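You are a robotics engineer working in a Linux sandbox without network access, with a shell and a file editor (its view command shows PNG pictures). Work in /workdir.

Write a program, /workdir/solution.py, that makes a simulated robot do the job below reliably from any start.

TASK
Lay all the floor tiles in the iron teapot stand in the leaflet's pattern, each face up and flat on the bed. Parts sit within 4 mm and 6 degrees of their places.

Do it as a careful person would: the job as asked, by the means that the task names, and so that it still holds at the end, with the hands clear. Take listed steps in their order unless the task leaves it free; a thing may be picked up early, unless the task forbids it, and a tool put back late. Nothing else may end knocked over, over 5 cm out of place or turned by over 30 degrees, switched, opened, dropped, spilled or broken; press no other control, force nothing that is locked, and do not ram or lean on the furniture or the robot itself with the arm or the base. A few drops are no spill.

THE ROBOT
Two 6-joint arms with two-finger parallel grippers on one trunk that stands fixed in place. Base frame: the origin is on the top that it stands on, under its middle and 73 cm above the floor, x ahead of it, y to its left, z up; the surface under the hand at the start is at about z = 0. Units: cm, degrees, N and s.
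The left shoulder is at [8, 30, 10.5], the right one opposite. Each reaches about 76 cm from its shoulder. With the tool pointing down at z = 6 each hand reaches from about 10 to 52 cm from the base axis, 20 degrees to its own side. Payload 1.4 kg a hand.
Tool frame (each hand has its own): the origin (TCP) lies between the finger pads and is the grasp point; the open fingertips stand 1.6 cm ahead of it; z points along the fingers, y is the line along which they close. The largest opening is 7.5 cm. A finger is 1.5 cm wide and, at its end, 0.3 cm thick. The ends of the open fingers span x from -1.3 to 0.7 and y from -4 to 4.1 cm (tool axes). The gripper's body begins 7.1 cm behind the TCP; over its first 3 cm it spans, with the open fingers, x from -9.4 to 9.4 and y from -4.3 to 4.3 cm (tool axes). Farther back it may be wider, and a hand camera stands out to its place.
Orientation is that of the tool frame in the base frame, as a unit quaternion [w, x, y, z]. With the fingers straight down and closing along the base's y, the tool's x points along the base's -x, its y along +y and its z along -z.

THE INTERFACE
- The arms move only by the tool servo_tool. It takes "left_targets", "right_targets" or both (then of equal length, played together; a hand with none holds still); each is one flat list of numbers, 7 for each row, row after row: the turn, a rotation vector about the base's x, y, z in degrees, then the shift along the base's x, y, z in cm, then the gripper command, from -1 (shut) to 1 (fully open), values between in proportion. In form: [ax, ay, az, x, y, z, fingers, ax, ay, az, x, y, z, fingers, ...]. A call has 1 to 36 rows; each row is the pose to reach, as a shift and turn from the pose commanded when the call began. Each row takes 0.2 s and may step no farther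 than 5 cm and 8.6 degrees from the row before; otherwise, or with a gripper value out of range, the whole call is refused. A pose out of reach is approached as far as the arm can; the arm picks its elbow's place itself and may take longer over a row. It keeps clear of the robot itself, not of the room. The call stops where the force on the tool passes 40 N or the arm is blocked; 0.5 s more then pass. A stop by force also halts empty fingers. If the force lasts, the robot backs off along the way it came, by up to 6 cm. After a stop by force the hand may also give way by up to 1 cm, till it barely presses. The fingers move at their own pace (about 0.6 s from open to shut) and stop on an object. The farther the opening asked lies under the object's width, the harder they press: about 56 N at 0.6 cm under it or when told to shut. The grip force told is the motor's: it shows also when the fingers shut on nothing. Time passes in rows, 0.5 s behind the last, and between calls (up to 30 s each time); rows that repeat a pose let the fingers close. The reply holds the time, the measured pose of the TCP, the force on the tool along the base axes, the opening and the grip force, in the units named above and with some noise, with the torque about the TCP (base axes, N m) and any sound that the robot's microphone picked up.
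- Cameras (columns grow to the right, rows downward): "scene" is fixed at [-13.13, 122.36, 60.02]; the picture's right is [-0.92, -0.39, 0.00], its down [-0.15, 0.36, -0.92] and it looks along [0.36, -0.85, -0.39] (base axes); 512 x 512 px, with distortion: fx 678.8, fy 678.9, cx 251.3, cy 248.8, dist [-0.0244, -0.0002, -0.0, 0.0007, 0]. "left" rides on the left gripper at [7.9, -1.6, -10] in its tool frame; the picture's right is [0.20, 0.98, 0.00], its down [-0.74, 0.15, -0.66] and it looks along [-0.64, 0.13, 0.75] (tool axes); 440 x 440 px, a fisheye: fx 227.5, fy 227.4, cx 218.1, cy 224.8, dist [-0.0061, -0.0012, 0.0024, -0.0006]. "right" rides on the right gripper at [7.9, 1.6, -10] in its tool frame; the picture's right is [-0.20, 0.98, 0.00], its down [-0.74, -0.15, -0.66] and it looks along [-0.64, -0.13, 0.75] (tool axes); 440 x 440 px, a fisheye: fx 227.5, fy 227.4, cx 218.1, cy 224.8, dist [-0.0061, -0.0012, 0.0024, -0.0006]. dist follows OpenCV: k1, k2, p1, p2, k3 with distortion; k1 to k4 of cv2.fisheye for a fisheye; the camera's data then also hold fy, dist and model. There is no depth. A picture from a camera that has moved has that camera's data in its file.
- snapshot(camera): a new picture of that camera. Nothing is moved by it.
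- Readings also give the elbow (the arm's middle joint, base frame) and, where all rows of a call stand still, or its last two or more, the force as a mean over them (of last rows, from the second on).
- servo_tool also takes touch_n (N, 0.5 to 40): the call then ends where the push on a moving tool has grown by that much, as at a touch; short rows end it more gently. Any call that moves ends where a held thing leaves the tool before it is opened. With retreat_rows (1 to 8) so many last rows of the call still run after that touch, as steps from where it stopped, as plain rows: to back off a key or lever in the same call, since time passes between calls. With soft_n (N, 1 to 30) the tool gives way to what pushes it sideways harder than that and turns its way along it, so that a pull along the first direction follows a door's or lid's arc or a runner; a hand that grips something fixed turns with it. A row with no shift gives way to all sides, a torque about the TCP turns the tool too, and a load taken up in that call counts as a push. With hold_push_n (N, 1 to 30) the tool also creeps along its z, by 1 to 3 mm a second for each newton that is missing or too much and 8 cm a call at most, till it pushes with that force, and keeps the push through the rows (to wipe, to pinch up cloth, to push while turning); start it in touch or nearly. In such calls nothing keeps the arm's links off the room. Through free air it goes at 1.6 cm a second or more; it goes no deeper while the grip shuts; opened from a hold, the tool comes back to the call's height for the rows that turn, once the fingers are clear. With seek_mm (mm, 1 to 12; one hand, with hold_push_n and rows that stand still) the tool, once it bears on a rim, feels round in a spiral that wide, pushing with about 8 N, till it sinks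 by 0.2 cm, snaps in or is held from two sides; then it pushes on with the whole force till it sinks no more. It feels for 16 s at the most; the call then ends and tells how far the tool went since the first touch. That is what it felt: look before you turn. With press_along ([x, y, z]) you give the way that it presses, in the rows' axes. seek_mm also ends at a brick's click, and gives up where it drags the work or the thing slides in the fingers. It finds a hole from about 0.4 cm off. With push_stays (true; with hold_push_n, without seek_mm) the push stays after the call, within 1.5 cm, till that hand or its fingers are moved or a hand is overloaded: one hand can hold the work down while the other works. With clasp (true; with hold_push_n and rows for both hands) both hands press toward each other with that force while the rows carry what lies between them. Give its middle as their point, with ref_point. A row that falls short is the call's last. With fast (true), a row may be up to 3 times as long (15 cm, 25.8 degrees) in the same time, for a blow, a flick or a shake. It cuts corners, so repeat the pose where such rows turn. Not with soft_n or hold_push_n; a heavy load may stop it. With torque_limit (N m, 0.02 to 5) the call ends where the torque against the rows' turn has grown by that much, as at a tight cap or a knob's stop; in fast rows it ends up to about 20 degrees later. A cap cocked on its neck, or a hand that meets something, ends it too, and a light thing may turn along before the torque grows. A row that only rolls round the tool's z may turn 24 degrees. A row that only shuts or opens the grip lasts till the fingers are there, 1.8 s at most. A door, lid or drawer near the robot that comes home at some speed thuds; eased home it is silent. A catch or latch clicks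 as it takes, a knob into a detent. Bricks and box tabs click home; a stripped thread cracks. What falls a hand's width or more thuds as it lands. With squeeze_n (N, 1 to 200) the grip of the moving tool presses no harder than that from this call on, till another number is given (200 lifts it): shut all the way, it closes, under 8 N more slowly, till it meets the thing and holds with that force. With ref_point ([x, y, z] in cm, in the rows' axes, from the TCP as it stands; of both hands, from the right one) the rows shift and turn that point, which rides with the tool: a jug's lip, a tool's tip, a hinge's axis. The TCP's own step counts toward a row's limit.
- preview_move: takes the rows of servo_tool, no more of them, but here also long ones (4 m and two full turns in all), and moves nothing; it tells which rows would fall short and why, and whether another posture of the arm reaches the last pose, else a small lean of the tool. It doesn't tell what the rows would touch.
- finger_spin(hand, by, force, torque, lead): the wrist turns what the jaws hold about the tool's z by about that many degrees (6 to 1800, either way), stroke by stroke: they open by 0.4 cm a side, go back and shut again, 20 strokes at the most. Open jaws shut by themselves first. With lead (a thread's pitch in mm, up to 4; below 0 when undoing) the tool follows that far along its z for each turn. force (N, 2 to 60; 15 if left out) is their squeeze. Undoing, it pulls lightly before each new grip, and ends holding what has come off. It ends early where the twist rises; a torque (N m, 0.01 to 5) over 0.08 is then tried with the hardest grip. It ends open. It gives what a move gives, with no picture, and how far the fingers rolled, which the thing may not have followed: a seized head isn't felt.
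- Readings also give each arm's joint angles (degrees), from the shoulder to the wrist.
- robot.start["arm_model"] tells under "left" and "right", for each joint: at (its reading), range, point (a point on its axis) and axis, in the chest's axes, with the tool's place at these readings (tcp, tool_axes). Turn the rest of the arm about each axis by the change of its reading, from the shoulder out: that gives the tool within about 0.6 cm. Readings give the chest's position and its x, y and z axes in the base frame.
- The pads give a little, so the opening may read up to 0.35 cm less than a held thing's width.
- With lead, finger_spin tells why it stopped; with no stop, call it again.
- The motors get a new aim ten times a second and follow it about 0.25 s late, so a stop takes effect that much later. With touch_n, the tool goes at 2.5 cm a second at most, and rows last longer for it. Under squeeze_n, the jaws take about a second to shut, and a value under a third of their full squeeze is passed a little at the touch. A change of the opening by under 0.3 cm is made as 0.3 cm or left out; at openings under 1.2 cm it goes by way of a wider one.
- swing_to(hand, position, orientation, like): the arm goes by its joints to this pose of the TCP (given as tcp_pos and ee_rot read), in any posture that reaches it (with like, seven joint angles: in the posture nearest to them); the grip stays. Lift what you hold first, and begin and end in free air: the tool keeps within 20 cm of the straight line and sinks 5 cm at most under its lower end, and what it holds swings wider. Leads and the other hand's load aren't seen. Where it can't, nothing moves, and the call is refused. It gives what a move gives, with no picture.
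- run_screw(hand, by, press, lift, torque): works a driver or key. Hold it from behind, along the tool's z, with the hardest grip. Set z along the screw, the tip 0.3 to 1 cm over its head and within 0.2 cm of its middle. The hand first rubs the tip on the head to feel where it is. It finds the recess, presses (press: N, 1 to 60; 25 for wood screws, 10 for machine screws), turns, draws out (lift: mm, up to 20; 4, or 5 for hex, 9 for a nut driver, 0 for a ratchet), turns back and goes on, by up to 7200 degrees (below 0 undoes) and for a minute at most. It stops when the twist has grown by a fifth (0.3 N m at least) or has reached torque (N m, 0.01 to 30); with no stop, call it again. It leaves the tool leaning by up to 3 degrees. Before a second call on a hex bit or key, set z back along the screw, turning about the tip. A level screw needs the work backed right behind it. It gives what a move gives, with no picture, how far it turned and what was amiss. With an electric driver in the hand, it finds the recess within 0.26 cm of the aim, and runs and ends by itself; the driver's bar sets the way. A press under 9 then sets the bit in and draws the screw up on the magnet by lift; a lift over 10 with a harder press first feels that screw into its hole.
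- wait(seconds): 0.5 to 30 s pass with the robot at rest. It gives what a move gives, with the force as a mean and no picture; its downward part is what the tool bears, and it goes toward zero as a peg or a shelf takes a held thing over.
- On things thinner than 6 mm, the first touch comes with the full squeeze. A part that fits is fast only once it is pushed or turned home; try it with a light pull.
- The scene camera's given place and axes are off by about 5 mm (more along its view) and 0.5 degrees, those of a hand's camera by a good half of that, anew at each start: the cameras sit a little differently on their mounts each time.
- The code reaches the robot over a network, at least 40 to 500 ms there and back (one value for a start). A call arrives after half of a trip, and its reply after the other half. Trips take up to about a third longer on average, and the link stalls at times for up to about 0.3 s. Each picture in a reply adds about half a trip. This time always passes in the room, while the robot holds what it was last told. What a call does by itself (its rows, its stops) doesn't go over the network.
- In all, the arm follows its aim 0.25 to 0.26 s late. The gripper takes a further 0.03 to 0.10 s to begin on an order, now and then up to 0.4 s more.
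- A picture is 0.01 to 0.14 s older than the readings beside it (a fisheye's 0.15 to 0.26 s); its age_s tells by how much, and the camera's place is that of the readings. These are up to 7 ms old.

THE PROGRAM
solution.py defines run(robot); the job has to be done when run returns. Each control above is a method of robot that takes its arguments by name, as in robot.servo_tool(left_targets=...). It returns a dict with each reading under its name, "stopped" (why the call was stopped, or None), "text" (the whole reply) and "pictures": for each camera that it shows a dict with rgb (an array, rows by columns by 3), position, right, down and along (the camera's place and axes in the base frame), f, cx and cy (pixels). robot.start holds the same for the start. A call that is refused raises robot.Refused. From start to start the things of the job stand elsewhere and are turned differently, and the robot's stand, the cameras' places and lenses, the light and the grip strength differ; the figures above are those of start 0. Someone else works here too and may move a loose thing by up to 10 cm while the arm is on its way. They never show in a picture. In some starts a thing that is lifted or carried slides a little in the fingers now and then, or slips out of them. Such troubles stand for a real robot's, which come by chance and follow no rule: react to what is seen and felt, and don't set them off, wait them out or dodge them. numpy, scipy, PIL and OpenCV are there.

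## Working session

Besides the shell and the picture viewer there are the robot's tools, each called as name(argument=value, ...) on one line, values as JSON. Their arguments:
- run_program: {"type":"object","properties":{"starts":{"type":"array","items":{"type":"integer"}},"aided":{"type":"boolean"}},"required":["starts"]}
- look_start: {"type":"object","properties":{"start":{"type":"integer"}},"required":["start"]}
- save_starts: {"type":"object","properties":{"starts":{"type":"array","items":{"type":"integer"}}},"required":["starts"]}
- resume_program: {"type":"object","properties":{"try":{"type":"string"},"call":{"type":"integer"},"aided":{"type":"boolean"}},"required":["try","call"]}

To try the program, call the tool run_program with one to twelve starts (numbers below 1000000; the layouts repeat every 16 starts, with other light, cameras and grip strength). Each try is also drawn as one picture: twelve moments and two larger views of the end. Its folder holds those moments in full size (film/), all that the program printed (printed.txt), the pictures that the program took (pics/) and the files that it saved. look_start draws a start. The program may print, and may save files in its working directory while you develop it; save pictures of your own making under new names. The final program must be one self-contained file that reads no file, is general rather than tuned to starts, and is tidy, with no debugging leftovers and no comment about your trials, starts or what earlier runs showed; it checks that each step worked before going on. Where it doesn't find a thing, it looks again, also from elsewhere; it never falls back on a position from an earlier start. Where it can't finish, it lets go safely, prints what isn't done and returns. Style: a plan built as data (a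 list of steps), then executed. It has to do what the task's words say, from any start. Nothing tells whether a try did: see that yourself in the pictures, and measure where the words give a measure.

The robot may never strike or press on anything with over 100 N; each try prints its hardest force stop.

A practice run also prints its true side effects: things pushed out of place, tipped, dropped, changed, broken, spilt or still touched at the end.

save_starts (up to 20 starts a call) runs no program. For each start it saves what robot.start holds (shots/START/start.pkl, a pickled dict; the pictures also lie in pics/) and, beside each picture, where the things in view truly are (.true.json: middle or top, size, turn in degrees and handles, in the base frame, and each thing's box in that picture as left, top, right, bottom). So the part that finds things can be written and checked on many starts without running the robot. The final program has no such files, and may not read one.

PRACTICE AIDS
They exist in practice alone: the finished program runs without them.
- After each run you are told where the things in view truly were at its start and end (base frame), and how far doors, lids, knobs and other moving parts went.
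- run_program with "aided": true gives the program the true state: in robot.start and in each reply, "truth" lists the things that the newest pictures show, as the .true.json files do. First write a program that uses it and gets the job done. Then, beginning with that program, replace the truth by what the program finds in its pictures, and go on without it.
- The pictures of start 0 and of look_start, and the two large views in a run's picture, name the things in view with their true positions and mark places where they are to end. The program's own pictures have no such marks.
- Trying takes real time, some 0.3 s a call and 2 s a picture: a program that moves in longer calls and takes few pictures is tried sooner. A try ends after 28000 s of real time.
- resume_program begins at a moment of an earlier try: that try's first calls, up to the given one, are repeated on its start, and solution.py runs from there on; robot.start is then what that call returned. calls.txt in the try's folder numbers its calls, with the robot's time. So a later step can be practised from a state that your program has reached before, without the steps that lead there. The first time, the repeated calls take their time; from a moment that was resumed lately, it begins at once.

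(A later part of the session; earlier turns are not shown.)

```bash
cd /workdir && cat src/80_skills.py src/90_plan.py
```

```text
# ------------------------------------------------------------------------------------ the work

# In cm and degrees: a tile is set right beyond the first, and is surely wrong beyond the second.
GOOD_ENOUGH, TOLERANCE = (0.29, 4.5), (0.45, 7)
FEELING = 0.13 * np.array([0 * X, X, -X, Y, -Y])
# Postures close to an arm's foot, to look from before anything is known:
# the first joint's angle, the fingertips' height, the hand's tilt and its roll.
FIRST_LOOKS = [(-90, 14, 0, 0), (-35, 14, 0, 0), (20, 14, 0, 0), (75, 14, 0, 0), (60, 22, 35, 0),
               (20, 22, 35, 0), (-15, 22, 35, 0), (-50, 22, 35, 0), (-45, 12, 0, -100), (50, 12, 0, 100)]


class Worker:
    """The steps of the job. Each one checks its result and raises Trouble if that is wrong."""

    def __init__(self, robot):
        left, right = Arm(robot, "left", 1), Arm(robot, "right", -1)
        left.other, right.other = right, left
        self.world = World(robot, [left, right])
        self.mover = Mover(self.world)
        self.choose = Chooser(self.world, self.mover)
        self.surveys = 0

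    # Finding things

    def survey(self):
        """Looks all round from both arms, and learns their errors and where things are."""
        world, mover, views = self.world, self.mover, []
        askew, self.surveys = 12 * ((self.surveys + 1) % 3 - 1), self.surveys + 1

        def go(arm, q):
            mover.follow(arm, mover.sweep(arm, arm.commanded(), q))
        for arm in world.arms:
            if world.stand:
                mover.park(arm)
            go(arm, arm.posture(arm.joints[0], 17, 14))
            mover.find_aim(arm, arm.commanded())
        for arm in world.arms:
            for heading, up, tilt, roll in FIRST_LOOKS:
                go(arm, arm.posture(heading * DEG, 17, up, tilt * DEG, (roll + askew) * DEG))
                views.append(world.picture(arm))
            go(arm, arm.parked)
        world.learn(views)
        self.count_tiles()

    def looks(self, point, count):
        """Pictures of a point, each from another side."""
        for arm, hand in islice(self.choose.viewpoints(point), count):
            try:
                self.mover.travel(arm, hand)
            except NoWay:
                continue
            if arm.grip < OPEN and not self.world.held(arm):
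                arm.set_fingers(OPEN)
            yield self.world.look(arm)

    def confirm(self, tile):
        """Looks at a tile from close by, and forgets it if it isn't there."""
        point = self.world.pose(tile)[:3, 3] + THICK * Z
        for view in self.looks(point, 4 if tile.bearer else 2):
            if tile.seen_in is view or tile not in self.world.things:
                return
        self.world.forget(tile)

    def find_stand(self):
        world = self.world
        if not any(map(world.shows_stand, self.looks(world.pose(world.stand)[:3, 3], 20))):
            raise Trouble("the stand isn't to be seen")

    def search_near(self, point):
        """Looks at a place from several sides, for tiles that may have fallen onto something."""
        world = self.world
        before = Counter({tile: tile.trust for tile in world.tiles})
        views = list(self.looks(point, 5))
        for tile in world.tiles:
            if (tile.kind in world.lost_at and not tile.bearer and apart(world.pose(tile), shift(point)) < 9
                    and tile.trust - before[tile] < len(views) - 1):
                world.forget(tile)
        for kind in world.missing().elements() if views else ():
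            seek(world, kind, views, point)

    def count_tiles(self):
        """Makes sure of doubtful tiles and looks for missing ones, unless a fallen one may cover them."""
        world, stand = self.world, self.world.pose(self.world.stand)
        near = [apply(stand, x * X + RIM * Z) for x in (-7, 7) if world.counted]
        afar = [apply(stand @ level(0, 0, n * np.pi / 4), out * X) for out in (40, 22) for n in range(8)]
        for number, point in enumerate(list(world.lost_at.values())):
            if not world.fallen and (number == 0 or world.missing()):
                self.search_near(point)
        while not world.fallen:
            for tile in sorted(world.tiles, key=lambda tile: (tile.trust > 2, -tile.nearest)):
                if world.is_doubtful(tile):
                    self.confirm(tile)
            if not world.missing():
                world.counted, world.lost_at = True, {}
                return self.choose.note_table()
            if near:
                self.search_near(near.pop())
            elif afar:
                list(self.looks(afar.pop(), 1))
            else:
                raise Trouble("not found: " + ", ".join(kind.name for kind in world.missing()))

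    # Fetching

    def gather(self):
        """Brings the tiles that lie beyond an upright grip's reach nearer, the nearest first."""
        world, choose = self.world, self.choose

        def distance(tile):
            return choose.reach_of(world.pose(tile))
        for _ in range(50):
            far = sorted((tile for tile in world.loose()
                          if distance(tile) > EASY_REACH and not choose.grips_on(tile)), key=distance)
            if not far:
                return
            if far[0].nearest > CLOSE_UP + 8:
                self.confirm(far[0])
                far[0].nearest = CLOSE_UP
            else:
                self.make_handy(far, PATTERN)
            self.count_tiles()
            if world.fallen:
                raise Trouble(f"a {world.fallen[0].kind.proper.name} has tipped")
        raise Trouble("some tiles are still out of reach")

    def make_handy(self, tiles, slots):
        """Moves one of the tiles to where it is better placed for one of the slots."""
        for tile in tiles:
            takes = self.choose.grips_on(tile, SLANTED)
            wanted = {grip: cost for slot in slots if slot.kind is tile.kind
                      for grip, cost in self.choose.grips_in(slot).items()}
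            carry = self.choose.aside(tile, takes, wanted) or self.choose.aside(tile, takes)
            if carry:
                self.take(tile, carry.take)
                return self.set_aside(carry)
        for tile in tiles:
            push = self.choose.push(tile)
            if push:
                return self.push(push)
        self.confirm(tiles[0])
        raise Trouble(f"no hand can get at a {tiles[0].kind.name}")

    def arrive(self, arm, hand, tile):
        """Travels to over a pose at a tile and makes sure of the tile; gives the pose, corrected."""
        world, expected = self.world, self.world.pose(tile)
        self.mover.travel(arm, above(arm, hand))
        if not world.shows_tile(world.look(arm), tile):
            tile.trust = 1
            raise Trouble(f"a {tile.kind.name} isn't to be seen where it lay")
        if not is_near(world.pose(tile), expected, 1.0, 10):
            raise Trouble(f"a {tile.kind.name} doesn't lie as it was last seen")
        return shift((world.pose(tile) - expected)[:3, 3]) @ hand

    def push(self, push):
        """Draws the shut fingertips along the table, and a tile before them."""
        world, mover, arm, tile = self.world, self.mover, push.arm, push.thing
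        tile.failures.update([arm, push.manner])
        start = self.arrive(arm, push.start, tile)
        if not mover.gets_to(arm, 0, start, shift(push.stroke) @ start):
            raise NoWay(f"the {arm.name} hand can't come down to a {tile.kind.name}")
        press = 0.2 + 1.4 * np.sin(tilt_of(start)) ** 4
        way = [mover.reach(arm, shift(part * push.stroke) @ start)
               for part in np.linspace(0.05, 1, 24) ** 1.5]
        mover.alight(arm, start)
        mover.trail(arm, [mover.lowered(arm, q, press) for q in way])
        mover.lift_off(arm)
        before = world.pose(tile)
        pushed = shift(push.stroke - RUN_UP * unit(push.stroke)) @ before
        world.put(tile, level(*flatten(pushed)), doubts(1.5, 0.005, 0.02, 20))
        if world.look(arm) is not tile.seen_in:
            self.confirm(tile)
        if not is_near(world.pose(tile), before, 0.4, 8):
            tile.failures.clear()

    def tow_stand(self):
        """Draws the stand a little nearer if it stands where some of its slots are out of reach."""
        world, mover = self.world, self.mover
        for _ in range(3):
            push = self.choose.out_of_reach() and self.choose.tow()
            if not push:
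                return
            push.arm.set_fingers(0)
            mover.travel(push.arm, above(push.arm, push.start))
            mover.alight(push.arm, push.start)
            mover.shove(push.arm, push.stroke)
            mover.glide(push.arm, push.arm.hand(push.arm.joints))
            mover.lift_off(push.arm)
            world.put(world.stand, shift(push.stroke) @ world.pose(world.stand), LYING)
            world.stir()
            self.find_stand()

    def take(self, tile, grip):
        """Pinches a tile by its upper edge, measures how it sits in the fingers and lifts it."""
        world, mover, arm, width = self.world, self.mover, grip.arm, width_of(tile.kind)
        tile.failures[grip] += 1
        if arm.grip < width:
            arm.set_fingers(OPEN)
        self.arrive(arm, world.pose(tile) @ grip.pose(), tile)
        hand = world.pose(tile) @ grip.pose()
        slacks = self.choose.slacks(grip, tile.kind, world.pose(tile), mover.gauge(arm, [tile]))
        if not any(mover.gets_to(arm, width + slack, hand) for slack in slacks):
            raise Trouble(f"no room for the fingers at a {tile.kind.name}")
        if grip.tilt in UPRIGHT or tile in world.fallen:
            mover.settle(arm, mover.reach(arm, hand), 0.16, 0.09)
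        else:
            mover.alight(arm, hand)
        arm.set_fingers(0)
        world.loosen(tile, ASKEW if tile in world.fallen else doubts(0.12, 0, 0, 1.5))
        measured = world.look(arm) is tile.seen_in
        if abs(arm.opening - width) > 0.3 or tile not in world.things:
            if tile in world.fallen and not measured:
                world.forget(tile)
            raise Trouble(f"the fingers missed a {tile.kind.name}")
        if measured:
            world.put(tile, world.pose(tile), doubts(0.02, 0.02, 0.3, 0.3), arm)
        else:
            world.put(tile, world.hand(arm) @ inv(grip.pose()), 1.5 * ASKEW, arm)
        mover.lift_off(arm)
        tile.failures.clear()

    def hand_for(self, tile, goal):
        """The pose of the hand that puts the held tile at the goal."""
        return goal @ inv(self.world.pose(tile)) @ self.world.hand(tile.bearer)

    def let_go(self, tile, bearer=None):
        """Leaves the held tile on the table or in the stand, and looks how it lies."""
        world, arm = self.world, tile.bearer
        lying = level(*flatten(world.pose(tile)), BED if bearer else 0.0)
        world.put(tile, lying, SET_DOWN, bearer)
        arm.set_fingers(arm.opening + 0.7)
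        self.mover.lift_off(arm)
        arm.set_fingers(OPEN)
        if world.look(arm) is not tile.seen_in:
            self.confirm(tile)
        if tile not in world.things:
            raise Trouble(f"a {tile.kind.name} doesn't lie where it was set down")

    def set_aside(self, carry):
        tile, arm = carry.tile, carry.take.arm
        self.mover.travel(arm, above(arm, carry.goal @ carry.leave.pose()))
        self.world.look(arm)
        if not self.choose.is_free(placed(tile.kind.outline, carry.goal), tile, 0.5):
            raise Trouble(f"the spot for a {tile.kind.name} is taken")
        self.mover.alight(arm, self.hand_for(tile, tile.kind.turned_like(carry.goal, self.world.pose(tile))))
        self.let_go(tile)

    # Laying

    def lay(self, slot):
        """Puts a tile into the slot unless one is there, and sets it right."""
        world = self.world
        if not world.tile_in(slot):
            self.tow_stand()
            self.make_room(slot)
            self.bring(slot)
        for _ in range(3):
            if not world.lies_right(slot, *GOOD_ENOUGH):
                self.set_right(slot)
        tile = world.tile_in(slot)
        if tile and not world.lies_right(slot, *TOLERANCE) and self.choose.grips_on(tile):
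            world.unlay(tile)
        if not world.tile_in(slot):
            raise Trouble(f"the {slot} isn't in its place")

    def make_room(self, slot):
        """Pushes back the laid tiles that crowd a slot."""
        for other in PATTERN:
            tile, entry = self.world.tile_in(other), placed(slot.kind.outline, self.choose.way_in(slot))
            if tile and gap(entry, self.world.outline(tile)) < 0.05:
                self.set_right(other)

    def bring(self, slot):
        world, kind = self.world, slot.kind
        for _ in range(8):
            if kind in world.missing():
                raise Trouble(f"a {kind.name} has gone from its place")
            carry = self.choose.into(slot, world.loose(kind))
            if carry:
                break
            self.make_handy(world.loose(kind), [slot])
        else:
            raise Trouble(f"no grip brings a {kind.name} into its place")
        tile, arm = carry.tile, carry.take.arm
        self.take(tile, carry.take)
        self.mover.travel(arm, above(arm, world.pose(world.stand) @ slot.pose @ carry.leave.pose()))
        self.check_hold(tile)
        self.insert(tile, slot)
        self.centre(tile, slot)
        self.let_go(tile, world.stand)
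        if tile.support < 0.95:
            Seeker(world, tile, list(self.looks(world.pose(tile)[:3, 3] + THICK * Z, 3))).check_flat()

    def check_hold(self, tile):
        """Looks at the tile in the fingers and at the stand under it."""
        world = self.world
        view = world.look(tile.bearer)
        slip = world.state[tile.part]
        if tile.seen_in is not view or norm(slip[:3]) > 0.55 or norm(slip[3:]) > 6 * DEG:
            raise Trouble(f"a {tile.kind.name} has slipped in the fingers")
        if not world.shows_stand(view):
            raise Trouble("the stand isn't where it was")

    def hover(self, tile, goal, height):
        """Settles the held tile where the shoulder alone will lower it to its goal."""
        mover, arm = self.mover, tile.bearer

        def posture():
            return mover.lowered(arm, mover.reach(arm, self.hand_for(tile, goal())), -height)
        for _ in range(3):
            mover.settle(arm, posture(), 0.05, 0.2)
            self.check_hold(tile)
            miss = untwist(inv(arm.hand(posture())) @ arm.hand(arm.joints))
            if max(norm(miss[:2]), abs(miss[5]) * tile.kind.radius) < 0.07:
                return

    def insert(self, tile, slot):
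        """Lowers the held tile into its slot, feeling round for the way in if it catches."""
        world, mover, arm = self.world, self.mover, tile.bearer
        height = BED + THICK + 0.65 - slot.mouth

        def mouth():
            return slot.kind.turned_like(self.choose.way_in(slot), world.pose(tile))
        self.hover(tile, mouth, height)
        mover.sink(arm, height + 0.3)
        for offset in FEELING:
            if self.depth_in(tile, slot) > 0.25:
                break
            mover.unload(arm)
            self.check_hold(tile)
            mover.slide(arm, world.pose(tile), mouth() @ shift(offset))
            mover.sink(arm, 0.5)
        world.stir()
        self.check_hold(tile)
        if self.depth_in(tile, slot) < 0.2 or apart(world.pose(tile), mouth()) > 1:
            raise Trouble("it doesn't go in")

    def depth_in(self, tile, slot):
        """How far the highest corner of the held tile's underside is below the slot's mouth."""
        return slot.mouth - apply(self.world.pose(tile), raised(tile.kind.outline, 0))[:, 2].max()

    def centre(self, tile, slot):
        """Slides the held tile, just clear of what bore it, to its exact place."""
        world, mover, arm = self.world, self.mover, tile.bearer
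        mover.unload(arm)
        for _ in range(2):
            mover.slide(arm, world.pose(tile), world.goal(tile, slot.aim))
            self.check_hold(tile)
            if apart(world.pose(tile), world.goal(tile, slot.aim)) < 0.09:
                break
        if self.depth_in(tile, slot) < 0.1:
            mover.sink(arm, 0.2)
            if self.depth_in(tile, slot) < 0.2:
                raise Trouble("it doesn't go in")
            mover.unload(arm)  # or the opening fingers would drag the neighbours along
        world.stir()

    def nudge(self, push):
        """Pushes a tile by a measured length with the shut fingertips."""
        world, mover, arm, tile = self.world, self.mover, push.arm, push.thing
        arm.set_fingers(0)
        q = mover.reach(arm, self.arrive(arm, push.start, tile))
        mover.settle(arm, mover.lowered(arm, q, -1.7), 0.07, 0.3)
        mover.sink(arm, 1.7)
        mover.unload(arm)
        mover.slide(arm, world.hand(arm), level(*flatten(shift(push.stroke) @ push.start)))
        self.withdraw(arm, tile, push.stroke - NUDGE_GAP * unit(push.stroke))

    def drag(self, push):
        """Rests one fingertip on a laid tile and slides that over the bed, by opening the fingers."""
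        world, mover, arm, tile = self.world, self.mover, push.arm, push.thing

        def fingertip():
            return world.hand(arm)[:3, 3] @ unit(push.stroke) + arm.opening / 2
        arm.set_fingers(DRAG_OPENING)
        mover.alight(arm, self.arrive(arm, push.start, tile))
        mover.sink(arm, 0.1)
        end = fingertip() + norm(push.stroke)
        while fingertip() < end - 0.07 and arm.grip < DRAG_OPENING + 2 * norm(push.stroke) + 0.7:
            arm.set_fingers(arm.grip + 0.32)
        self.withdraw(arm, tile, push.stroke)

    def withdraw(self, arm, tile, moved):
        """Takes a hand off a tile that it has moved by about so much."""
        world = self.world
        self.mover.lift_off(arm)
        arm.set_fingers(OPEN)
        world.stir()
        world.put(tile, shift(moved) @ world.pose(tile), 1.3 * SET_DOWN, tile.bearer)

    def set_right(self, slot):
        """Nudges a laid tile that lies askew, if there is room for that, or else drags it."""
        world, tile = self.world, self.world.tile_in(slot)
        if not tile:
            return
        goal = world.goal(tile, slot.aim)
        nudge = not is_near(world.pose(tile), goal, np.inf, 3) and self.choose.squaring(tile, goal)
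        drag = self.choose.drag(tile, goal)
        if nudge:
            self.nudge(nudge)
        elif drag:
            self.drag(drag)
        self.confirm(tile)

    def inspect(self):
        """Looks at every tile in the stand once more, and sets right what isn't."""
        for _ in range(3):
            last_seen = {tile: tile.seen_in for tile in self.world.laid}
            for tile, view in last_seen.items():
                if tile.seen_in is view:
                    self.confirm(tile)
            if all(self.world.lies_right(slot, *GOOD_ENOUGH) for slot in PATTERN):
                return
            for slot in PATTERN:
                self.lay(slot)
        wrong = [str(slot) for slot in PATTERN if not self.world.lies_right(slot, *TOLERANCE)]
        if wrong:
            raise Trouble("not right: " + ", ".join(wrong))

    # After trouble

    def recover(self):
        """Frees the hands, finds the stand and the tiles again and picks up those that have fallen."""
        world = self.world
        if not world.counted:
            return
        self.raise_hands()
        self.find_stand()
        self.empty_hands()
        for stray in set(world.laid) - set(map(world.tile_in, PATTERN)):
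            world.unlay(stray)
        for _ in range(6):
            self.count_tiles()
            self.park_hands()
            if not world.fallen:
                return
            self.rescue(world.fallen[0])
        raise Trouble("a fallen tile can't be picked up")

    def rescue(self, tile):
        """Lays a fallen tile face up on the bare table, or else makes it easier to get at."""
        world, choose = self.world, self.choose
        carry = choose.aside(tile, choose.grips_on(tile) or choose.grips_on(tile, SLANTED))
        if not carry:
            self.dislodge(tile)
            return world.forget(tile)
        self.take(tile, carry.take)
        world.lost_at.pop(tile.kind.proper, None)
        world.stir()
        if tile.kind in TILES or carry.take.tilt not in UPRIGHT:
            return self.set_aside(carry)
        if not tile.back:
            self.hand_over(tile)
        return self.put_down(tile)

    def dislodge(self, tile):
        """Pushes a fallen tile nearer if it is far out, or else to where it has more room."""
        world, choose = self.world, self.choose
        nudge, far = choose.clearing(tile), choose.reach_of(world.pose(tile)) > EASY_REACH
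        push = (far or not nudge) and choose.push(tile)
        if push:
            world.lost_at.pop(tile.kind.proper, None)
            self.push(push)
        elif nudge:
            self.nudge(nudge)

    def hand_over(self, tile):
        """Passes a tile that is held from its back to the other hand."""
        mover, giver, taker = self.mover, tile.bearer, tile.bearer.other
        first = self.hand_for(tile, ORIGIN)
        holds = {giver: first, taker: second_hold(tile.kind, first)}
        meeting = self.choose.meeting(tile, holds)
        near, back = ({arm: mover.reach(arm, meeting @ hold @ step) for arm, hold in holds.items()}
                      for step in (ORIGIN, STEP_BACK))
        taker.grip = OPEN
        for arm in holds:
            mover.swing(arm, back[arm])
        try:
            for arm in holds:
                mover.settle(arm, near[arm], 0.12, 0.12, limit=1.0)
            taker.set_fingers(0)
            if taker.opening < 1:
                raise Trouble(f"the {taker.name} hand missed a {tile.kind.name}")
            self.world.put(tile, meeting, ASKEW, taker)
        finally:
            tile.bearer.other.set_fingers(OPEN)
            for arm in (tile.bearer.other, tile.bearer):
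                mover.glide(arm, arm.hand(back[arm]))

    def put_down(self, tile):
        """Leaves the held tile on the table. If it was overturned, it then has to be found anew."""
        mover, arm, hold = self.mover, tile.bearer, self.hand_for(tile, ORIGIN)
        hand = None if tile.kind in TILES else self.choose.leaning(tile, hold)
        if hand is not None:
            mover.travel(arm, above(arm, hand))
            mover.alight(arm, hand)
            self.world.forget(tile)
            self.world.lost_at[tile.kind.proper] = hand[:3, 3]
            arm.set_fingers(arm.opening + 1)
            for stop in ways_out(hand):
                mover.glide(arm, arm.hand(mover.reach(arm, stop)))
            return
        degrees, tilt = round(flatten(hold)[2] / (90 * DEG)) % 4 * 90, round(np.arcsin(hold[2, 0]) / DEG)
        carry = self.choose.aside(tile, {Grip(arm, degrees, tilt, tile.kind.height): 0})
        if carry:
            self.set_aside(carry)
        else:
            mover.sink(arm, 2)
            self.let_go(tile)

    def feel_hold(self, arm):
        """Forgets a tile that is no longer between the fingers."""
        tile = self.world.held(arm)
        if tile:
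            arm.set_fingers(0)
            if arm.opening < 1:
                self.world.forget(tile)

    def raise_hands(self):
        for arm in self.world.arms:
            if not self.world.held(arm) and arm.opening > arm.grip + 0.5:
                arm.set_fingers(arm.opening + 0.7)
            self.feel_hold(arm)
            self.mover.rise(arm)
            self.feel_hold(arm)
            if arm.adrift:
                self.mover.park(arm.other)
                self.mover.regain(arm)
            elif self.world.hand(arm)[0, 3] < BODY_ZONE and not self.world.held(arm):
                self.mover.park(arm)

    def empty_hands(self):
        for tile in filter(None, map(self.world.held, self.world.arms)):
            self.put_down(tile)

    def park_hands(self):
        for arm in self.world.arms:
            self.mover.park(arm)

    def clear_hands(self):
        self.raise_hands()
        self.empty_hands()
        self.park_hands()


# ------------------------------------------------------------------------------------ the plan

@dataclass
class Step:
    what: str
    action: object
    arguments: tuple = ()
    tries: int = 16


PLAN = [
    Step("find the stand, the leaflet and the tiles", Worker.survey, tries=3),
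    Step("fetch the far tiles", Worker.gather, tries=20),
    *(Step(f"lay the {slot}", Worker.lay, (slot,)) for slot in PATTERN),
    Step("check the whole pattern", Worker.inspect, tries=4),
]
LAST_STEP = Step("take the hands away", Worker.clear_hands, tries=3)
PATIENCE = 4 * 3600  # seconds, after which a step that fails isn't tried again


def carry_out(worker, step):
    for attempt in range(step.tries):
        worker.choose.setbacks = attempt
        try:
            if attempt and step is not LAST_STEP:
                worker.recover()
            step.action(worker, *step.arguments)
            return True
        except Exception as trouble:  # whatever it is, the hands have to end up safe
            print(f"{step.what}: {trouble}")
            if step is not LAST_STEP and any(arm.clock > PATIENCE for arm in worker.world.arms):
                break
    return False


def run(robot):
    worker = Worker(robot)
    for number, step in enumerate(PLAN):
        if not carry_out(worker, step):
            print("Not done:", "; ".join(left.what for left in PLAN[number:]))
            break
    if not carry_out(worker, LAST_STEP):
        print("Not done:", LAST_STEP.what)
```

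```bash
cd /workdir && cat src/70_choices.py
```

```text
# ------------------------------------------------------------------------------------ choosing

BITE = 0.32  # how far the visible fingertips reach down a tile's side
BODY_ZONE = 19  # as far ahead as this, the robot's own body may be in a hand's way
BY_POLE = 98  # an arm that turns inward by more degrees has to squeeze past the pole
EASY_REACH, FAR_OUT, FULL_STRETCH = 42, 69, 74.5  # distances from an arm's foot
SLACKS = (1.6, 1.1, 0.7)  # how much wider than a tile the fingers open, as room allows
STEP_BACK = shift(6 * Z)  # where the hands wait before and after passing a tile
RUN_UP, NUDGE_GAP = 1.0, 0.45  # a push and a nudge begin this far behind a tile
DRAG_OPENING = 3.0
# The hand's tilts, in degrees.
UPRIGHT = (0, 12, -12)
SLANTED = (*UPRIGHT, 25, -25, 35, -35, 43)
LEANS = (0, 57, -57)
STAND_OFFS = [(7, 0), (8, 20), (12, 35), (22, 45), (35, 55)]  # distances and tilts to look from
PUSHING = (-35, -20, 0, 20, 35, 45, 52, 58, 62, 64, 66, 68)


@dataclass(frozen=True)
class Grip:
    """A way to pinch a tile: across its width, or from a triangle's tip to its long side."""
    arm: Arm
    degrees: int
    tilt: int
    height: float

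    def pose(self):
        """The hand in the tile's frame."""
        depth = BITE if self.tilt in UPRIGHT else 1.3 * BITE
        return level(0, 0, self.degrees * DEG, self.height * (1 - depth / THICK)) @ turn(-self.tilt * DEG * Y)

    def same_as(self, other, kind):
        turned = wrap((self.degrees - other.degrees) * DEG, kind.period)
        return (self.arm, self.tilt) == (other.arm, other.tilt) and abs(turned) < DEG


@dataclass
class Carry:
    """A tile is taken with one grip and set down so that the hand has the other at the goal."""
    tile: Thing
    take: Grip
    leave: Grip
    goal: np.ndarray
    cost: float


@dataclass
class Push:
    """The fingers move from a pose along a stroke, and a thing with them."""
    thing: Thing
    arm: Arm
    start: np.ndarray
    stroke: np.ndarray
    manner: tuple = ()


def width_of(kind):
    return np.ptp(kind.outline[:, 1])


def second_hold(kind, first):
    """Given a hand's pose in the frame of a tile that it holds from the back, that of the other hand."""
    side = np.sign(first[0, 0])
    if len(kind.outline) == 3:  # by its faces, at the short side where the first hand leaves room
        middle = kind.outline[::2].mean(0) * [side, 1]
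        return level(*middle, (270 - 45 * side) * DEG, THICK / 2) @ turn(90 * side * DEG * X) @ shift(-0.9 * Z)
    beside = level(-2.2, 0, 0) if kind.proper in BORDERS else level(0, 0, 90 * DEG)
    return level(0, 0, flatten(first)[2]) @ beside @ turn(np.pi * Y) @ shift(-0.8 * Z)


def ways_out(hand):
    """The poses that draw the fingers from under a leaning tile."""
    away = 4 * hand[:3, 2] * [1, 1, 0.25]
    return shift(away) @ hand, shift(away + 6 * Z) @ hand


class Chooser:
    """Works out which hand can do what."""

    def __init__(self, world, mover):
        self.world, self.mover = world, mover
        self.table = np.array([(0, 0), *(arm.base[:2] for arm in world.arms)])
        self.setbacks, self.random = 0, np.random.default_rng(0)

    def whim(self):
        """A chance addition to a cost, so that a choice that keeps failing gives way to another."""
        return self.random.uniform(0, max(0, self.setbacks - 1))

    def note_table(self):
        """Wherever a thing has lain there is table, and in between too."""
        self.table = np.vstack([self.table, *map(self.world.outline, [self.world.stand, *self.world.loose()])])

    def is_free(self, outline, thing, margin):
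        """Whether an outline lies on the table, with a margin to all but the thing."""
        world = self.world
        others = [world.outline(other) for other in world.things if thing not in (other, other.bearer)]
        if thing is not world.stand:
            others.append(placed(HANDLES, world.pose(world.stand)))
        return (outside(faces(self.table), outline).max() < 2 and self.from_leaflet(outline) > margin
                and all(gap(outline, other) > margin for other in others)
                and all(gap(outline, foot) > margin - 0.6 for foot in FEET))

    def from_leaflet(self, outline):
        leaflet = self.world.leaflet
        return np.inf if leaflet is None else gap(outline, apply(leaflet, LEAFLET[[0, 3, 5, 2]])[:, :2])

    def reach_of(self, frame):
        return min(apart(frame, shift(arm.base)) for arm in self.world.arms)

    def slacks(self, grip, kind, frame, room):
        """By how much wider than the tile the fingers can open there, the most first."""
        q = self.mover.joints_for(grip.arm, frame @ grip.pose())
        return (more for more in SLACKS if room(q, width_of(kind) + more + 0.3) > 0)

    def grips(self, kind, frame, ignore, tilts=UPRIGHT):
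        """The possible grips on a tile that lies at the frame, each with its cost."""
        found = {}
        for arm in self.world.arms:
            room = self.mover.gauge(arm, ignore)
            for degrees, tilt in product(range(0, 360, 90 if kind.period < 2 else 180), tilts):
                grip = Grip(arm, degrees, tilt, kind.height)
                low, high = (self.mover.joints_for(arm, hand)
                             for hand in (frame @ grip.pose(), above(arm, frame @ grip.pose())))
                slack = low is not None and next(self.slacks(grip, kind, frame, room), 0)
                if slack and room(high, OPEN) > 0:
                    strain = max(0, 50 - low[2] / DEG) / 10 + max(0, abs(low[5]) / DEG - 100) / 10
                    found[grip] = abs(tilt) / 8 + strain - slack + apart(frame, shift(arm.base)) / 30
        return found

    def grips_on(self, tile, tilts=UPRIGHT):
        """The grips that can take a tile from where it lies, each with its cost."""
        frame, opening = self.world.pose(tile), width_of(tile.kind) + SLACKS[-1]
        return {grip: cost + 2 * tile.failures[grip] + self.whim()
                for grip, cost in self.grips(tile.kind, frame, [tile], tilts).items()
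                if tile.failures[grip] < 2 and (
                    frame[0, 3] > BODY_ZONE or self.mover.gets_to(grip.arm, opening, frame @ grip.pose()))}

    def grips_in(self, slot, offset=0):
        """The grips that can leave a tile in a slot, were the stand shifted by the offset."""
        stand = self.world.stand
        laid = [tile for tile in self.world.tiles if tile.bearer]
        return self.grips(slot.kind, self.world.pose(stand) @ shift(offset) @ slot.pose, [stand, *laid])

    def out_of_reach(self, offset=0):
        return [slot for slot in PATTERN if not (self.world.tile_in(slot) or self.grips_in(slot, offset))]

    @staticmethod
    def carries(tile, takes, leaves, goal):
        return [Carry(tile, take, leave, goal, takes[take] + leaves[leave])
                for take, leave in product(takes, leaves) if take.same_as(leave, tile.kind)]

    def into(self, slot, tiles):
        """The easiest way to carry one of the tiles straight into the slot, or None."""
        leaves = self.grips_in(slot)
        return cheapest([carry for tile in tiles
                         for carry in self.carries(tile, self.grips_on(tile), leaves, slot.pose)])

    def spots(self, tile, pairs):
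        """Free spots on the table for a tile, those first that are handiest for one of the pairs of arms."""
        here, low, high = self.world.pose(tile)[:2, 3], self.table.min(0), self.table.max(0)

        def bother(spot):
            stretch = min(max(abs(norm(spot - arm.base[:2]) - 29) for arm in pair) for pair in pairs)
            return max(stretch, 6) + 0.15 * norm(spot - here) + max(0, BODY_ZONE - spot[0]) + self.whim()
        grid = np.mgrid[low[0]:high[0]:2.5, low[1]:high[1]:2.5].reshape(2, -1).T if pairs else []
        return (spot for spot in sorted(grid, key=bother)[:300] if self.is_free(spot + rectangle(2, 2), tile, 2))

    def aside(self, tile, takes, wanted=None):
        """A way to a free spot from which the tile can be taken upright, by a wanted grip if given."""
        kind, here = tile.kind, self.world.pose(tile)
        for spot in self.spots(tile, {(take.arm, grip.arm) for take in takes for grip in wanted or takes}):
            found = []
            for yaw in np.arange(0, kind.period - DEG, 30 * DEG):
                goal = level(*spot, flatten(here)[2] + yaw)
                if self.is_free(placed(kind.outline, goal), tile, 2):
                    leaves = self.grips(kind, goal, [tile], {0} | {take.tilt for take in takes})
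                    upright = {grip: cost for grip, cost in leaves.items() if grip.tilt in UPRIGHT}
                    onward = cheapest(self.carries(tile, upright, wanted or upright, None))
                    found += [replace(carry, cost=carry.cost + onward.cost)
                              for carry in self.carries(tile, takes, leaves, goal) if onward]
            if found:
                return cheapest(found)
        return None

    def meeting(self, tile, holds):
        """The pose in the air between the arms in which both hands hold a tile most easily."""
        rooms = {arm: self.mover.gauge(arm, [tile]) for arm in holds}

        def ease(frame, arm):
            near, back = (self.mover.joints_for(arm, frame @ holds[arm] @ step) for step in (ORIGIN, STEP_BACK))
            if min(rooms[arm](q, OPEN) for q in (near, back)) < 1:
                return -np.inf
            return -(1 / (near - JOINT_LOW) + 1 / (JOINT_HIGH - near)).sum()
        across = sum(arm.side * hold[:3, 2] for arm, hold in holds.items())
        facing = turn(unit(np.cross(across, Y)) * np.arccos(unit(across) @ Y))
        frames = [level(ahead, aside, yaw * DEG, 18) @ turn(spin * DEG * Y) @ facing for ahead, aside, yaw, spin
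                  in product((22, 28, 34), (0, 8, -8), (0, 30, -30), range(0, 360, 20))]
        return max(frames, key=lambda frame: min(ease(frame, arm) for arm in holds))

    def leaning(self, tile, hold):
        """A pose of the hand from which the overturned tile in it falls on its back, or None."""
        arm, back = tile.bearer, tile.back * Y if tile.back else Z
        hanging = ORIGIN if tile.back else inv(hold)
        lean = min((turn(angle * DEG * X) @ hanging for angle in LEANS), key=lambda lean: lean[2, :3] @ back)
        corners = apply(lean, tile.kind.corners)
        foot = np.r_[corners.mean(0)[:2], corners[:, 2].min()]
        ground = (corners - foot)[ConvexHull(corners[:, :2]).vertices, :2]
        room = self.mover.gauge(arm, [tile])
        for spot in self.spots(tile, [(arm,)]) if lean[2, :3] @ back < -0.5 else ():
            for frame in (level(*spot, yaw * DEG) for yaw in self.random.permutation(12) * 30):
                hand = frame @ shift(-foot) @ lean @ hold
                way = hand, *ways_out(hand)
                if (self.is_free(placed(ground, frame), tile, 1.2)
                        and all(room(self.mover.joints_for(arm, stop), arm.opening + 1) > 0 for stop in way)
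                        and self.mover.gets_to(arm, arm.grip, *way)):
                    return hand
        return None

    def awkwardness(self, frame):
        """How badly a tile lies there: near or far, close to the robot's body or behind the leaflet."""
        way_home = np.array([frame[:2, 3], self.nearest_arms(frame[:3, 3])[0].base[:2]])
        return (abs(self.reach_of(frame) - 29) + 2 * max(0, self.reach_of(frame) - FAR_OUT)
                + max(0, BODY_ZONE - frame[0, 3]) + 2 * max(0, 7 - self.from_leaflet(way_home)))

    def strokes(self, tile):
        """The ways to push a tile that are free and of use: their cost, where to begin and the stroke."""
        outline, here = self.world.outline(tile), self.world.pose(tile)
        cramped = self.reach_of(here) < BY_FOOT
        lengths, asides = ((1.5, 2.8, 4.0), (0, 0.7, -0.7, 1.3, -1.3)) if cramped else ((1.5, 4.0), (0,))
        for angle, length in product(np.arange(16) * np.pi / 8, lengths):
            along, across = level(0, 0, angle)[:3, :2].T
            there = shift(length * along) @ here
            if self.reach_of(there) > max(self.reach_of(here), FAR_OUT) or not all(
                    self.is_free(outline + part * length * along[:2], tile, margin)
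                    for part, margin in [(0.4, -0.1), (0.8, -0.1), (1.2, 0.5)]):
                continue
            cost = self.awkwardness(there) - 3 * bool(self.grips(tile.kind, there, [tile], SLANTED))
            for aside in asides:
                behind = outline.mean(0) + (aside * across - np.arange(0, 13, 0.1)[:, None] * along)[:, :2]
                depth = outside(faces(outline), behind)
                tip = behind[np.argmax(depth > RUN_UP)]
                tip += np.clip(self.reach_of(level(*tip, 0)) - FULL_STRETCH, 0, 0.6) * along[:2]
                if depth[0] < -0.4 and cost < self.awkwardness(here) + 0.5 + 0.3 * self.setbacks:
                    yield cost + aside ** 2 + self.whim(), tip, (RUN_UP + length) * along

    def push(self, tile):
        """The easiest push that frees a tile for the fingers or brings it nearer, or None."""
        rooms = {arm: self.mover.gauge(arm, [tile], from_robot=0.5) for arm in self.world.arms}
        options = []
        for (cost, tip, stroke), manner in product(self.strokes(tile), product(rooms, PUSHING, (0, 85, -85))):
            (arm, tilt, roll), across = manner, unit(np.cross(Z, stroke))
            cost += abs(tilt / 45) ** 3 + abs(roll) / 500 + 2 * tile.failures[arm] + 4 * tile.failures[manner]
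            for veer in (0, 18, -18, 35, -35):
                start = (level(*tip, bearing(tip - arm.base[:2]) + veer * DEG, 0.9)
                         @ turn(-tilt * DEG * Y) @ turn(roll * DEG * Z))
                slant = across @ start[:3, 2] / start[2, 2]  # the fingers meet the tile above their tips
                start = shift(-0.5 * slant * across) @ start
                options.append((cost + abs(veer) / 40, Push(tile, arm, start, stroke, manner)))
        found = []
        for cost, push in sorted(options, key=itemgetter(0)):
            q = self.mover.joints_for(push.arm, push.start) if len(found) < 150 else None
            if rooms[push.arm](q, 0) > -1:
                way = [shift(part * push.stroke) @ push.start for part in (0, 0.5, 1)]
                way += [above(push.arm, hand) for hand in way[::2]]
                tight = -min(0, *(rooms[push.arm](self.mover.joints_for(push.arm, hand), 0) for hand in way))
                strain = max(0, 33 - q[2] / DEG) / 4 + max(0, q[0] / DEG - BY_POLE) / 3
                if tight < 1:
                    found.append((cost + 6 * tight + strain, push))
        return next((push for _, push in sorted(found, key=itemgetter(0))
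                     if self.mover.gets_to(push.arm, 0, push.start, shift(push.stroke) @ push.start)), None)

    def nudge(self, tile, wishes):
        """The first wish, a length to push by and a side of the tile, that has room as a push; or None."""
        frame = self.world.pose(tile)
        rooms = {arm: self.mover.gauge(arm) for arm in self.nearest_arms(frame[:3, 3])}
        for length, (a, b, normal) in wishes:
            middle = apply(frame, np.r_[(a + b) / 2, tile.kind.height])
            normal = unit(frame[:3, :3] @ normal * [1, 1, 0])
            for floor, tilt, arm, side in product(FLOORS, UPRIGHT, rooms, (90, -90)):
                start = (level(*(middle + 0.8 * normal)[:2], bearing(normal) + side * DEG, floor + 0.4)
                         @ turn(tilt * DEG * Y))
                if floor < middle[2] - 0.6 and all(rooms[arm](self.mover.joints_for(arm, hand), 0) > 0
                                                   for hand in (start, above(arm, start))):
                    return Push(tile, arm, start, -(NUDGE_GAP + length) * normal)
        return None

    def squaring(self, tile, goal):
        """A nudge flat on a side of a laid tile, which turns and shifts it toward its goal; or None."""
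        ends = sides(placed(tile.kind.outline, inv(self.world.pose(tile)) @ goal))
        wishes = [((a + b - c - d) @ normal[:2] / 2, (a, b, normal))
                  for (a, b, _), (c, d, normal) in zip(sides(tile.kind.outline), ends)]
        return self.nudge(tile, sorted((wish for wish in wishes if wish[0] > -0.05), key=lambda wish: -wish[0]))

    def drag(self, tile, goal):
        """The push of one fingertip on top of a laid tile that shifts it to its goal, or None."""
        middle, stroke = self.world.outline(tile).mean(0), (goal - self.world.pose(tile))[:3, 3]
        rooms = {arm: self.mover.gauge(arm) for arm in self.nearest_arms(goal[:3, 3])}
        for tilt, arm, side in product(UPRIGHT, rooms, (1, -1)):
            side *= np.sign(np.cross(stroke, goal[:3, 3] - arm.base)[2])  # the lesser turn of the wrist first
            start = (level(*middle, bearing(stroke) + 90 * side * DEG, BED + THICK + 0.4) @ turn(tilt * DEG * Y)
                     @ turn(8 * side * DEG * X) @ shift(side * DRAG_OPENING / 2 * Y))
            if all(rooms[arm](self.mover.joints_for(arm, hand), DRAG_OPENING) > 0
                   for hand in (start, above(arm, start))):
                return Push(tile, arm, start, stroke)
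        return None

    def clearing(self, tile):
        """The nudge that gives a fallen tile the most room, or None."""
        world = self.world
        others = [world.outline(other) for other in world.tiles if other is not tile]
        others += [placed(part, world.pose(world.stand)) for part, top in RELIEF if top > BED]

        def cost(wish):
            length, (_, _, normal) = wish
            there = placed(tile.kind.outline, world.pose(tile) @ shift((0.15 - length) * normal))
            return 0.1 * (length + self.whim()) - min(1.2, *(gap(there, other) for other in others))
        return self.nudge(tile, sorted(product(np.arange(0.3, 3, 0.2), sides(tile.kind.outline)), key=cost))

    def tow(self):
        """The push on the stand's rim or on a laid border that brings most slots within reach, or None."""
        stand = self.world.stand
        borders = [slot.pose[:3, 3] for slot in PATTERN if slot.kind in BORDERS and self.world.tile_in(slot)]
        walls = [side for side in sides(WITHIN_BORDERS[::-1]) if any(side[2] @ at < -1 for at in borders)]
        walls += [*sides(STAND_INSIDE[::-1]), *sides(STAND_OUTSIDE)]

        @cache
        def cost(*offset):
            there = self.world.pose(stand) @ shift(offset)
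            return (len(self.out_of_reach(0.7 * np.array(offset))) + 0.02 * self.reach_of(there)
                    + 0.1 * norm(offset) - 1.5 * self.is_free(placed(STAND_OUTSIDE, there), stand, 1))
        return self.nudge(stand, sorted(product((2.0, 4.0), walls), key=lambda wish: cost(*-wish[0] * wish[1][2])))

    def way_in(self, slot):
        """Where a tile is to enter its slot, clear of its neighbours."""
        world = self.world
        stand, outline = world.pose(world.stand), placed(slot.kind.outline, slot.aim)
        others = [placed(tile.kind.outline, inv(stand) @ world.pose(tile)) for tile in world.laid]
        others = [other for other in others + RIM_PARTS if gap(outline, other) < 0.9]

        def cost(offset):
            tight = [max(0.0, 0.27 - gap(outline + offset, other)) for other in others]
            return 6 * norm(tight) ** 2 + norm(offset) ** 2
        best = minimize(cost, np.zeros(2), method="Powell", options={"xtol": 0.01}).x
        return stand @ shift([*best.clip(-0.6, 0.6), slot.mouth - BED]) @ slot.aim

    def nearest_arms(self, point):
        return sorted(self.world.arms, key=lambda arm: abs(norm(point - arm.base) - 30))

    def viewpoints(self, point):
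        """Arms and postures from which a camera sees the point, the nearest first."""
        rooms = {arm: self.mover.gauge(arm) for arm in self.nearest_arms(point)}
        for aside, (distance, tilt), arm, roll in product((0, 7, -7), STAND_OFFS, rooms, (0, 70, -70)):
            hand = (level(*point[:2], bearing(point - arm.base), point[2]) @ shift(aside * Y)
                    @ turn(-tilt * DEG * Y) @ turn(roll * DEG * Z) @ shift([3, 0, distance]))
            q = self.mover.joints_for(arm, hand)
            if (rooms[arm](q, OPEN) > 0.5 and q[0] < BY_POLE * DEG
                    and not self.world.is_hidden(point, hand @ arm.mount)):
                yield arm, hand


def cheapest(carries):
    return min(carries, key=lambda carry: carry.cost, default=None)
```

```bash
cd /workdir && cat rp.py sk3.py; grep -n "def gauge" -A32 src/60_motion.py; grep -n "def paint" -B12 -A12 src/40_vision.py; ls runs 2>/dev/null | tail -3; ls
```

```text
# replay a clean run's pictures
import os; os.environ["OMP_NUM_THREADS"]=os.environ["OPENBLAS_NUM_THREADS"]="1"
from sol import *
import json, glob, pickle, cv2, sys
np.set_printoptions(precision=2,suppress=True,linewidth=200)
class Fake:
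    class Refused(Exception): pass
    def __init__(s,st): s.start=st
    def preview_move(s,**k): return {'text':''}
def numbers(run): return sorted(int(f.split('/')[-1].split('_')[0]) for f in glob.glob(f'runs/{run}/pics/*.png') if '/000_' not in f)
def view(w,run,n,opening=7.5):
    f=glob.glob(f'runs/{run}/pics/{n:03d}_*.png')[0]; a=w.arms['right' in f.split('/')[-1]]; d=json.load(open(f[:-3]+'json'))
    C=pose(Rotation.from_matrix(np.array([d['right'],d['down'],d['along']]).T).as_matrix(),d['position'])
    a.aim=C@inv(a.mount); a.joints=a.solve(a.aim); a.opening=opening
    return View(a,w.lenses[a],cv2.imread(f)[...,::-1])
def desc(w,t): return f'{t.kind.name} {flatten(w.pose(t))/[1,1,DEG]} {t.trust}'
def surveyed(run):
    k=Worker(Fake(pickle.load(open(f'shots/{run.split("start")[1]}/start.pkl','rb')))); w=k.world
    w.learn([view(w,run,n) for n in numbers(run)[:20]]); return k
KINDS={k.name:k for k in (STAND,*TILES)}
def dump(k,f):
    w=k.world; ref=lambda b: w.things.index(b) if b in w.things else None
    pickle.dump(dict(state=w.state,spread=w.spread,leaflet=w.leaflet,table=k.choose.table,things=[(t.kind.name,t.part,ref(t.bearer),t.anchor,t.trust,t.nearest) for t in w.things]),open(f,'wb'))
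def undump(run,f):
    k=Worker(Fake(pickle.load(open(f'shots/{run.split("start")[1]}/start.pkl','rb')))); w=k.world; d=pickle.load(open(f,'rb'))
    w.state,w.spread,w.leaflet,k.choose.table=d['state'],d['spread'],d['leaflet'],d['table']
    w.things=[Thing(KINDS[t[0]],t[1],None,t[3],t[4],None,0,t[5]) for t in d['things']]; w.counted=True
    for t,s in zip(w.things,d['things']): t.bearer=None if s[2] is None else w.things[s[2]]
    return k,w
from sk import *
for run in sys.argv[1:]:
    T=open(f'runs/{run}/trace.txt').read().split('\n')
    for i,l in enumerate(T):
        if ' search_near [' in l and 'best_pose' in T[i+1]:
            n,m=int(l.split()[0]),int(T[i+1].split()[0]); p=np.array(l.split('[')[1][:-1].split(),float); kind=[k for k in TILES if T[i+1].split('best_pose ')[1].startswith(k.name)][0]
            k,w,V=views_of(run,[j for j in data(run)[1] if n<j<=m]); w.things=[t for t in w.things if t.kind.proper is not kind or t.bearer or t.trust>4 or apart(w.pose(t),shift(p))>9]
            out=[Seeker(w,w.new_thing(way),V).best_pose(p) for way in (kind,*kind.overturned())]; b=int(np.argmax([o[0] for o in out])); F=out[b][1]
            print(run[1:3],run[9:],m,kind.name[:5],' '.join('%.2f'%o[0] for o in out),'>',b,*F[:3,3].round(1),'t%.0f'%(tilt_of(F)/DEG),'| was',*[x.split('merit ')[1][:4] for x in T[i+1:i+1+len(out)]],flush=True)
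51:    def gauge(self, arm, ignore=(), from_robot=0.0):
52-        """A function of joint angles and opening that tells how much room the arm has to spare."""
53-        world, other = self.world, arm.other
54-        round_ones = np.vstack([TRUNK, self.balls(other, other.parked) + [0, 0, 0, 1.1]])
55-        round_ones[:, 3] += from_robot
56-        solids = [(np.array([[0, 0, 1, 0]]), 0.1)]
57-        load = [apply(inv(world.hand(arm)) @ world.pose(tile), tile.kind.corners)
58-                for tile in world.tiles if tile.bearer is arm and tile not in ignore]
59-        for thing in world.things:
60-            if thing not in ignore and thing.bearer is not arm:
61-                shapes = STAND_SOLIDS if thing.kind is STAND else [thing.kind.solid]
62-                solids += [(planes @ inv(world.pose(thing)), 0.15) for planes in shapes]
63-        if world.leaflet is not None:
64-            bases = apply(inv(world.leaflet), np.array([arm.base, other.base]))
65-            wall = np.array([[0, -1, 0, max(*LEAFLET[:, 1], *bases[:, 1] + ELBOW_ROOM)]])
66-            solids += [(planes @ inv(world.leaflet), 0.6) for planes in (faces(LEAFLET), wall)]
67-
68-        def room(q, opening):
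69-            if q is None:
70-                return -np.inf
71-            cuts = np.hstack([finger_cuts(opening, side) for side in (1, -1)])
72-            tips = np.vstack([*cuts, *(cuts[1:] + cuts[:-1]) / 2, *load])
73-            tips, own = apply(world.hand(arm, q), tips), self.balls(arm, q)
74-            balls = np.vstack([own[4:] + [0, 0, 0, 0.7], np.c_[tips, 0 * tips[:, 0]]])
75-            centres, radii = balls[:, :3], balls[:, 3]
76-            by_robot = (norm(round_ones[:, None, :3] - centres, axis=2) - round_ones[:, 3:] - radii).min()
77-            by_things = min((outside(planes, centres) - radii).min() - margin for planes, margin in solids)
78-            by_upper_arm = norm(tips[:, None] - own[:6, :3], axis=2).min() - 6
79-            return min(by_robot, 2 * by_robot, by_things, by_upper_arm, 2 * arm.own_room(q))
80-        return room
81-
82-    def sweep(self, arm, start, end):
83-        """Joint angles along the way between two postures, the fingertips changing height evenly."""
9-                     for a, b in [(0, 2), (1, 5), (2, 6), (5, 9)])
10-
11-
12-def sample(image, pixels, method=cv2.INTER_NEAREST):
13-    grid = pixels.reshape(len(pixels), -1, 2).astype(np.float32)
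14-    return cv2.remap(image, grid, None, method).reshape(pixels.shape[:-1] + image.shape[2:])
15-
16-
17-def blur(image, sigma):
18-    return cv2.GaussianBlur(image.astype(np.float32), (0, 0), sigma)
19-
20-
21:def paint(image, pixels, value, margin=0):
22-    """Fills the convex hull of the pixels."""
23-    hull = cv2.convexHull((pixels * 16).astype(np.int32))
24-    cv2.fillConvexPoly(image, hull, value, shift=4)
25-    if margin:
26-        cv2.polylines(image, [hull], True, value, 2 * margin, shift=4)
27-    return image
28-
29-
30-class Lens:
31-    """A hand camera's fisheye."""
32-
33-    def __init__(self, picture):
046_start329
046_start330
046_start332
__pycache__
a1.py
a10.py
a11.py
a12.py
a13.py
a14.py
a15.py
a16.py
a17.py
a18.py
a19.py
a2.py
a20.py
a21.py
a22.py
a23.py
a24.py
a25.py
a26.py
a27.py
a28.py
a29.py
a3.py
a30.py
a31.py
a32.py
a33.py
a34.py
a35.py
a36.py
a37.py
a38.py
a39.py
a4.py
a40.py
a41.py
a42.py
a43.py
a44.py
a45.py
a46.py
a47.py
a48.py
a49.py
a5.py
a50.py
a51.py
a52.py
a53.py
a54.py
a55.py
a56.py
a57.py
a58.py
a59.py
a6.py
a60.py
a61.py
a62.py
a63.py
a64.py
a65.py
a66.py
a67.py
a7.py
a8.py
a9.py
at.py
build.sh
chk.py
col.pkl
crops.py
dev_drop.py
dev_exp0.py
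dev_exp1.py
dev_exp2.py
dev_exp3.py
dev_exp4.py
dev_film.py
dev_gather.py
dev_log.py
dev_near.py
dev_roll.py
dev_run.py
dev_state.py
dev_survey.py
e040.txt
e041.txt
e046.txt
e1.py
ed.py
ev.py
exp3.py
fin.py
fing.pkl
ht.sh
kin.py
lib0.py
lines.py
maps.py
mkres.py
mkres2.py
nb.py
o1.txt
o2.txt
ov.py
p1.py
p1.txt
p2.py
p2.txt
p3.py
p4.py
p5.py
pics
prev.pkl
prevF.pkl
prevS.pkl
probe_base.py
pv.py
r1.pkl
r2.pkl
rows.py
rp.py
rt.py
runs
sh.py
shots
sj.py
sk.py
sk2.py
sk3.py
sol.py
sol_011.py
solution.py
src
src_011
src_015
src_016
src_018
src_019
src_020
src_024
src_028
src_031
src_033
src_038
src_040
src_041
src_042
src_045
start0
sup.py
t1.py
t2.py
t3.py
t4.py
t5.py
t6.py
t7.py
t8.py
t9.py
tidy.py
tr.py
v
vis0.py
vis1.py
w306.pkl
w324.pkl
w327.pkl
```

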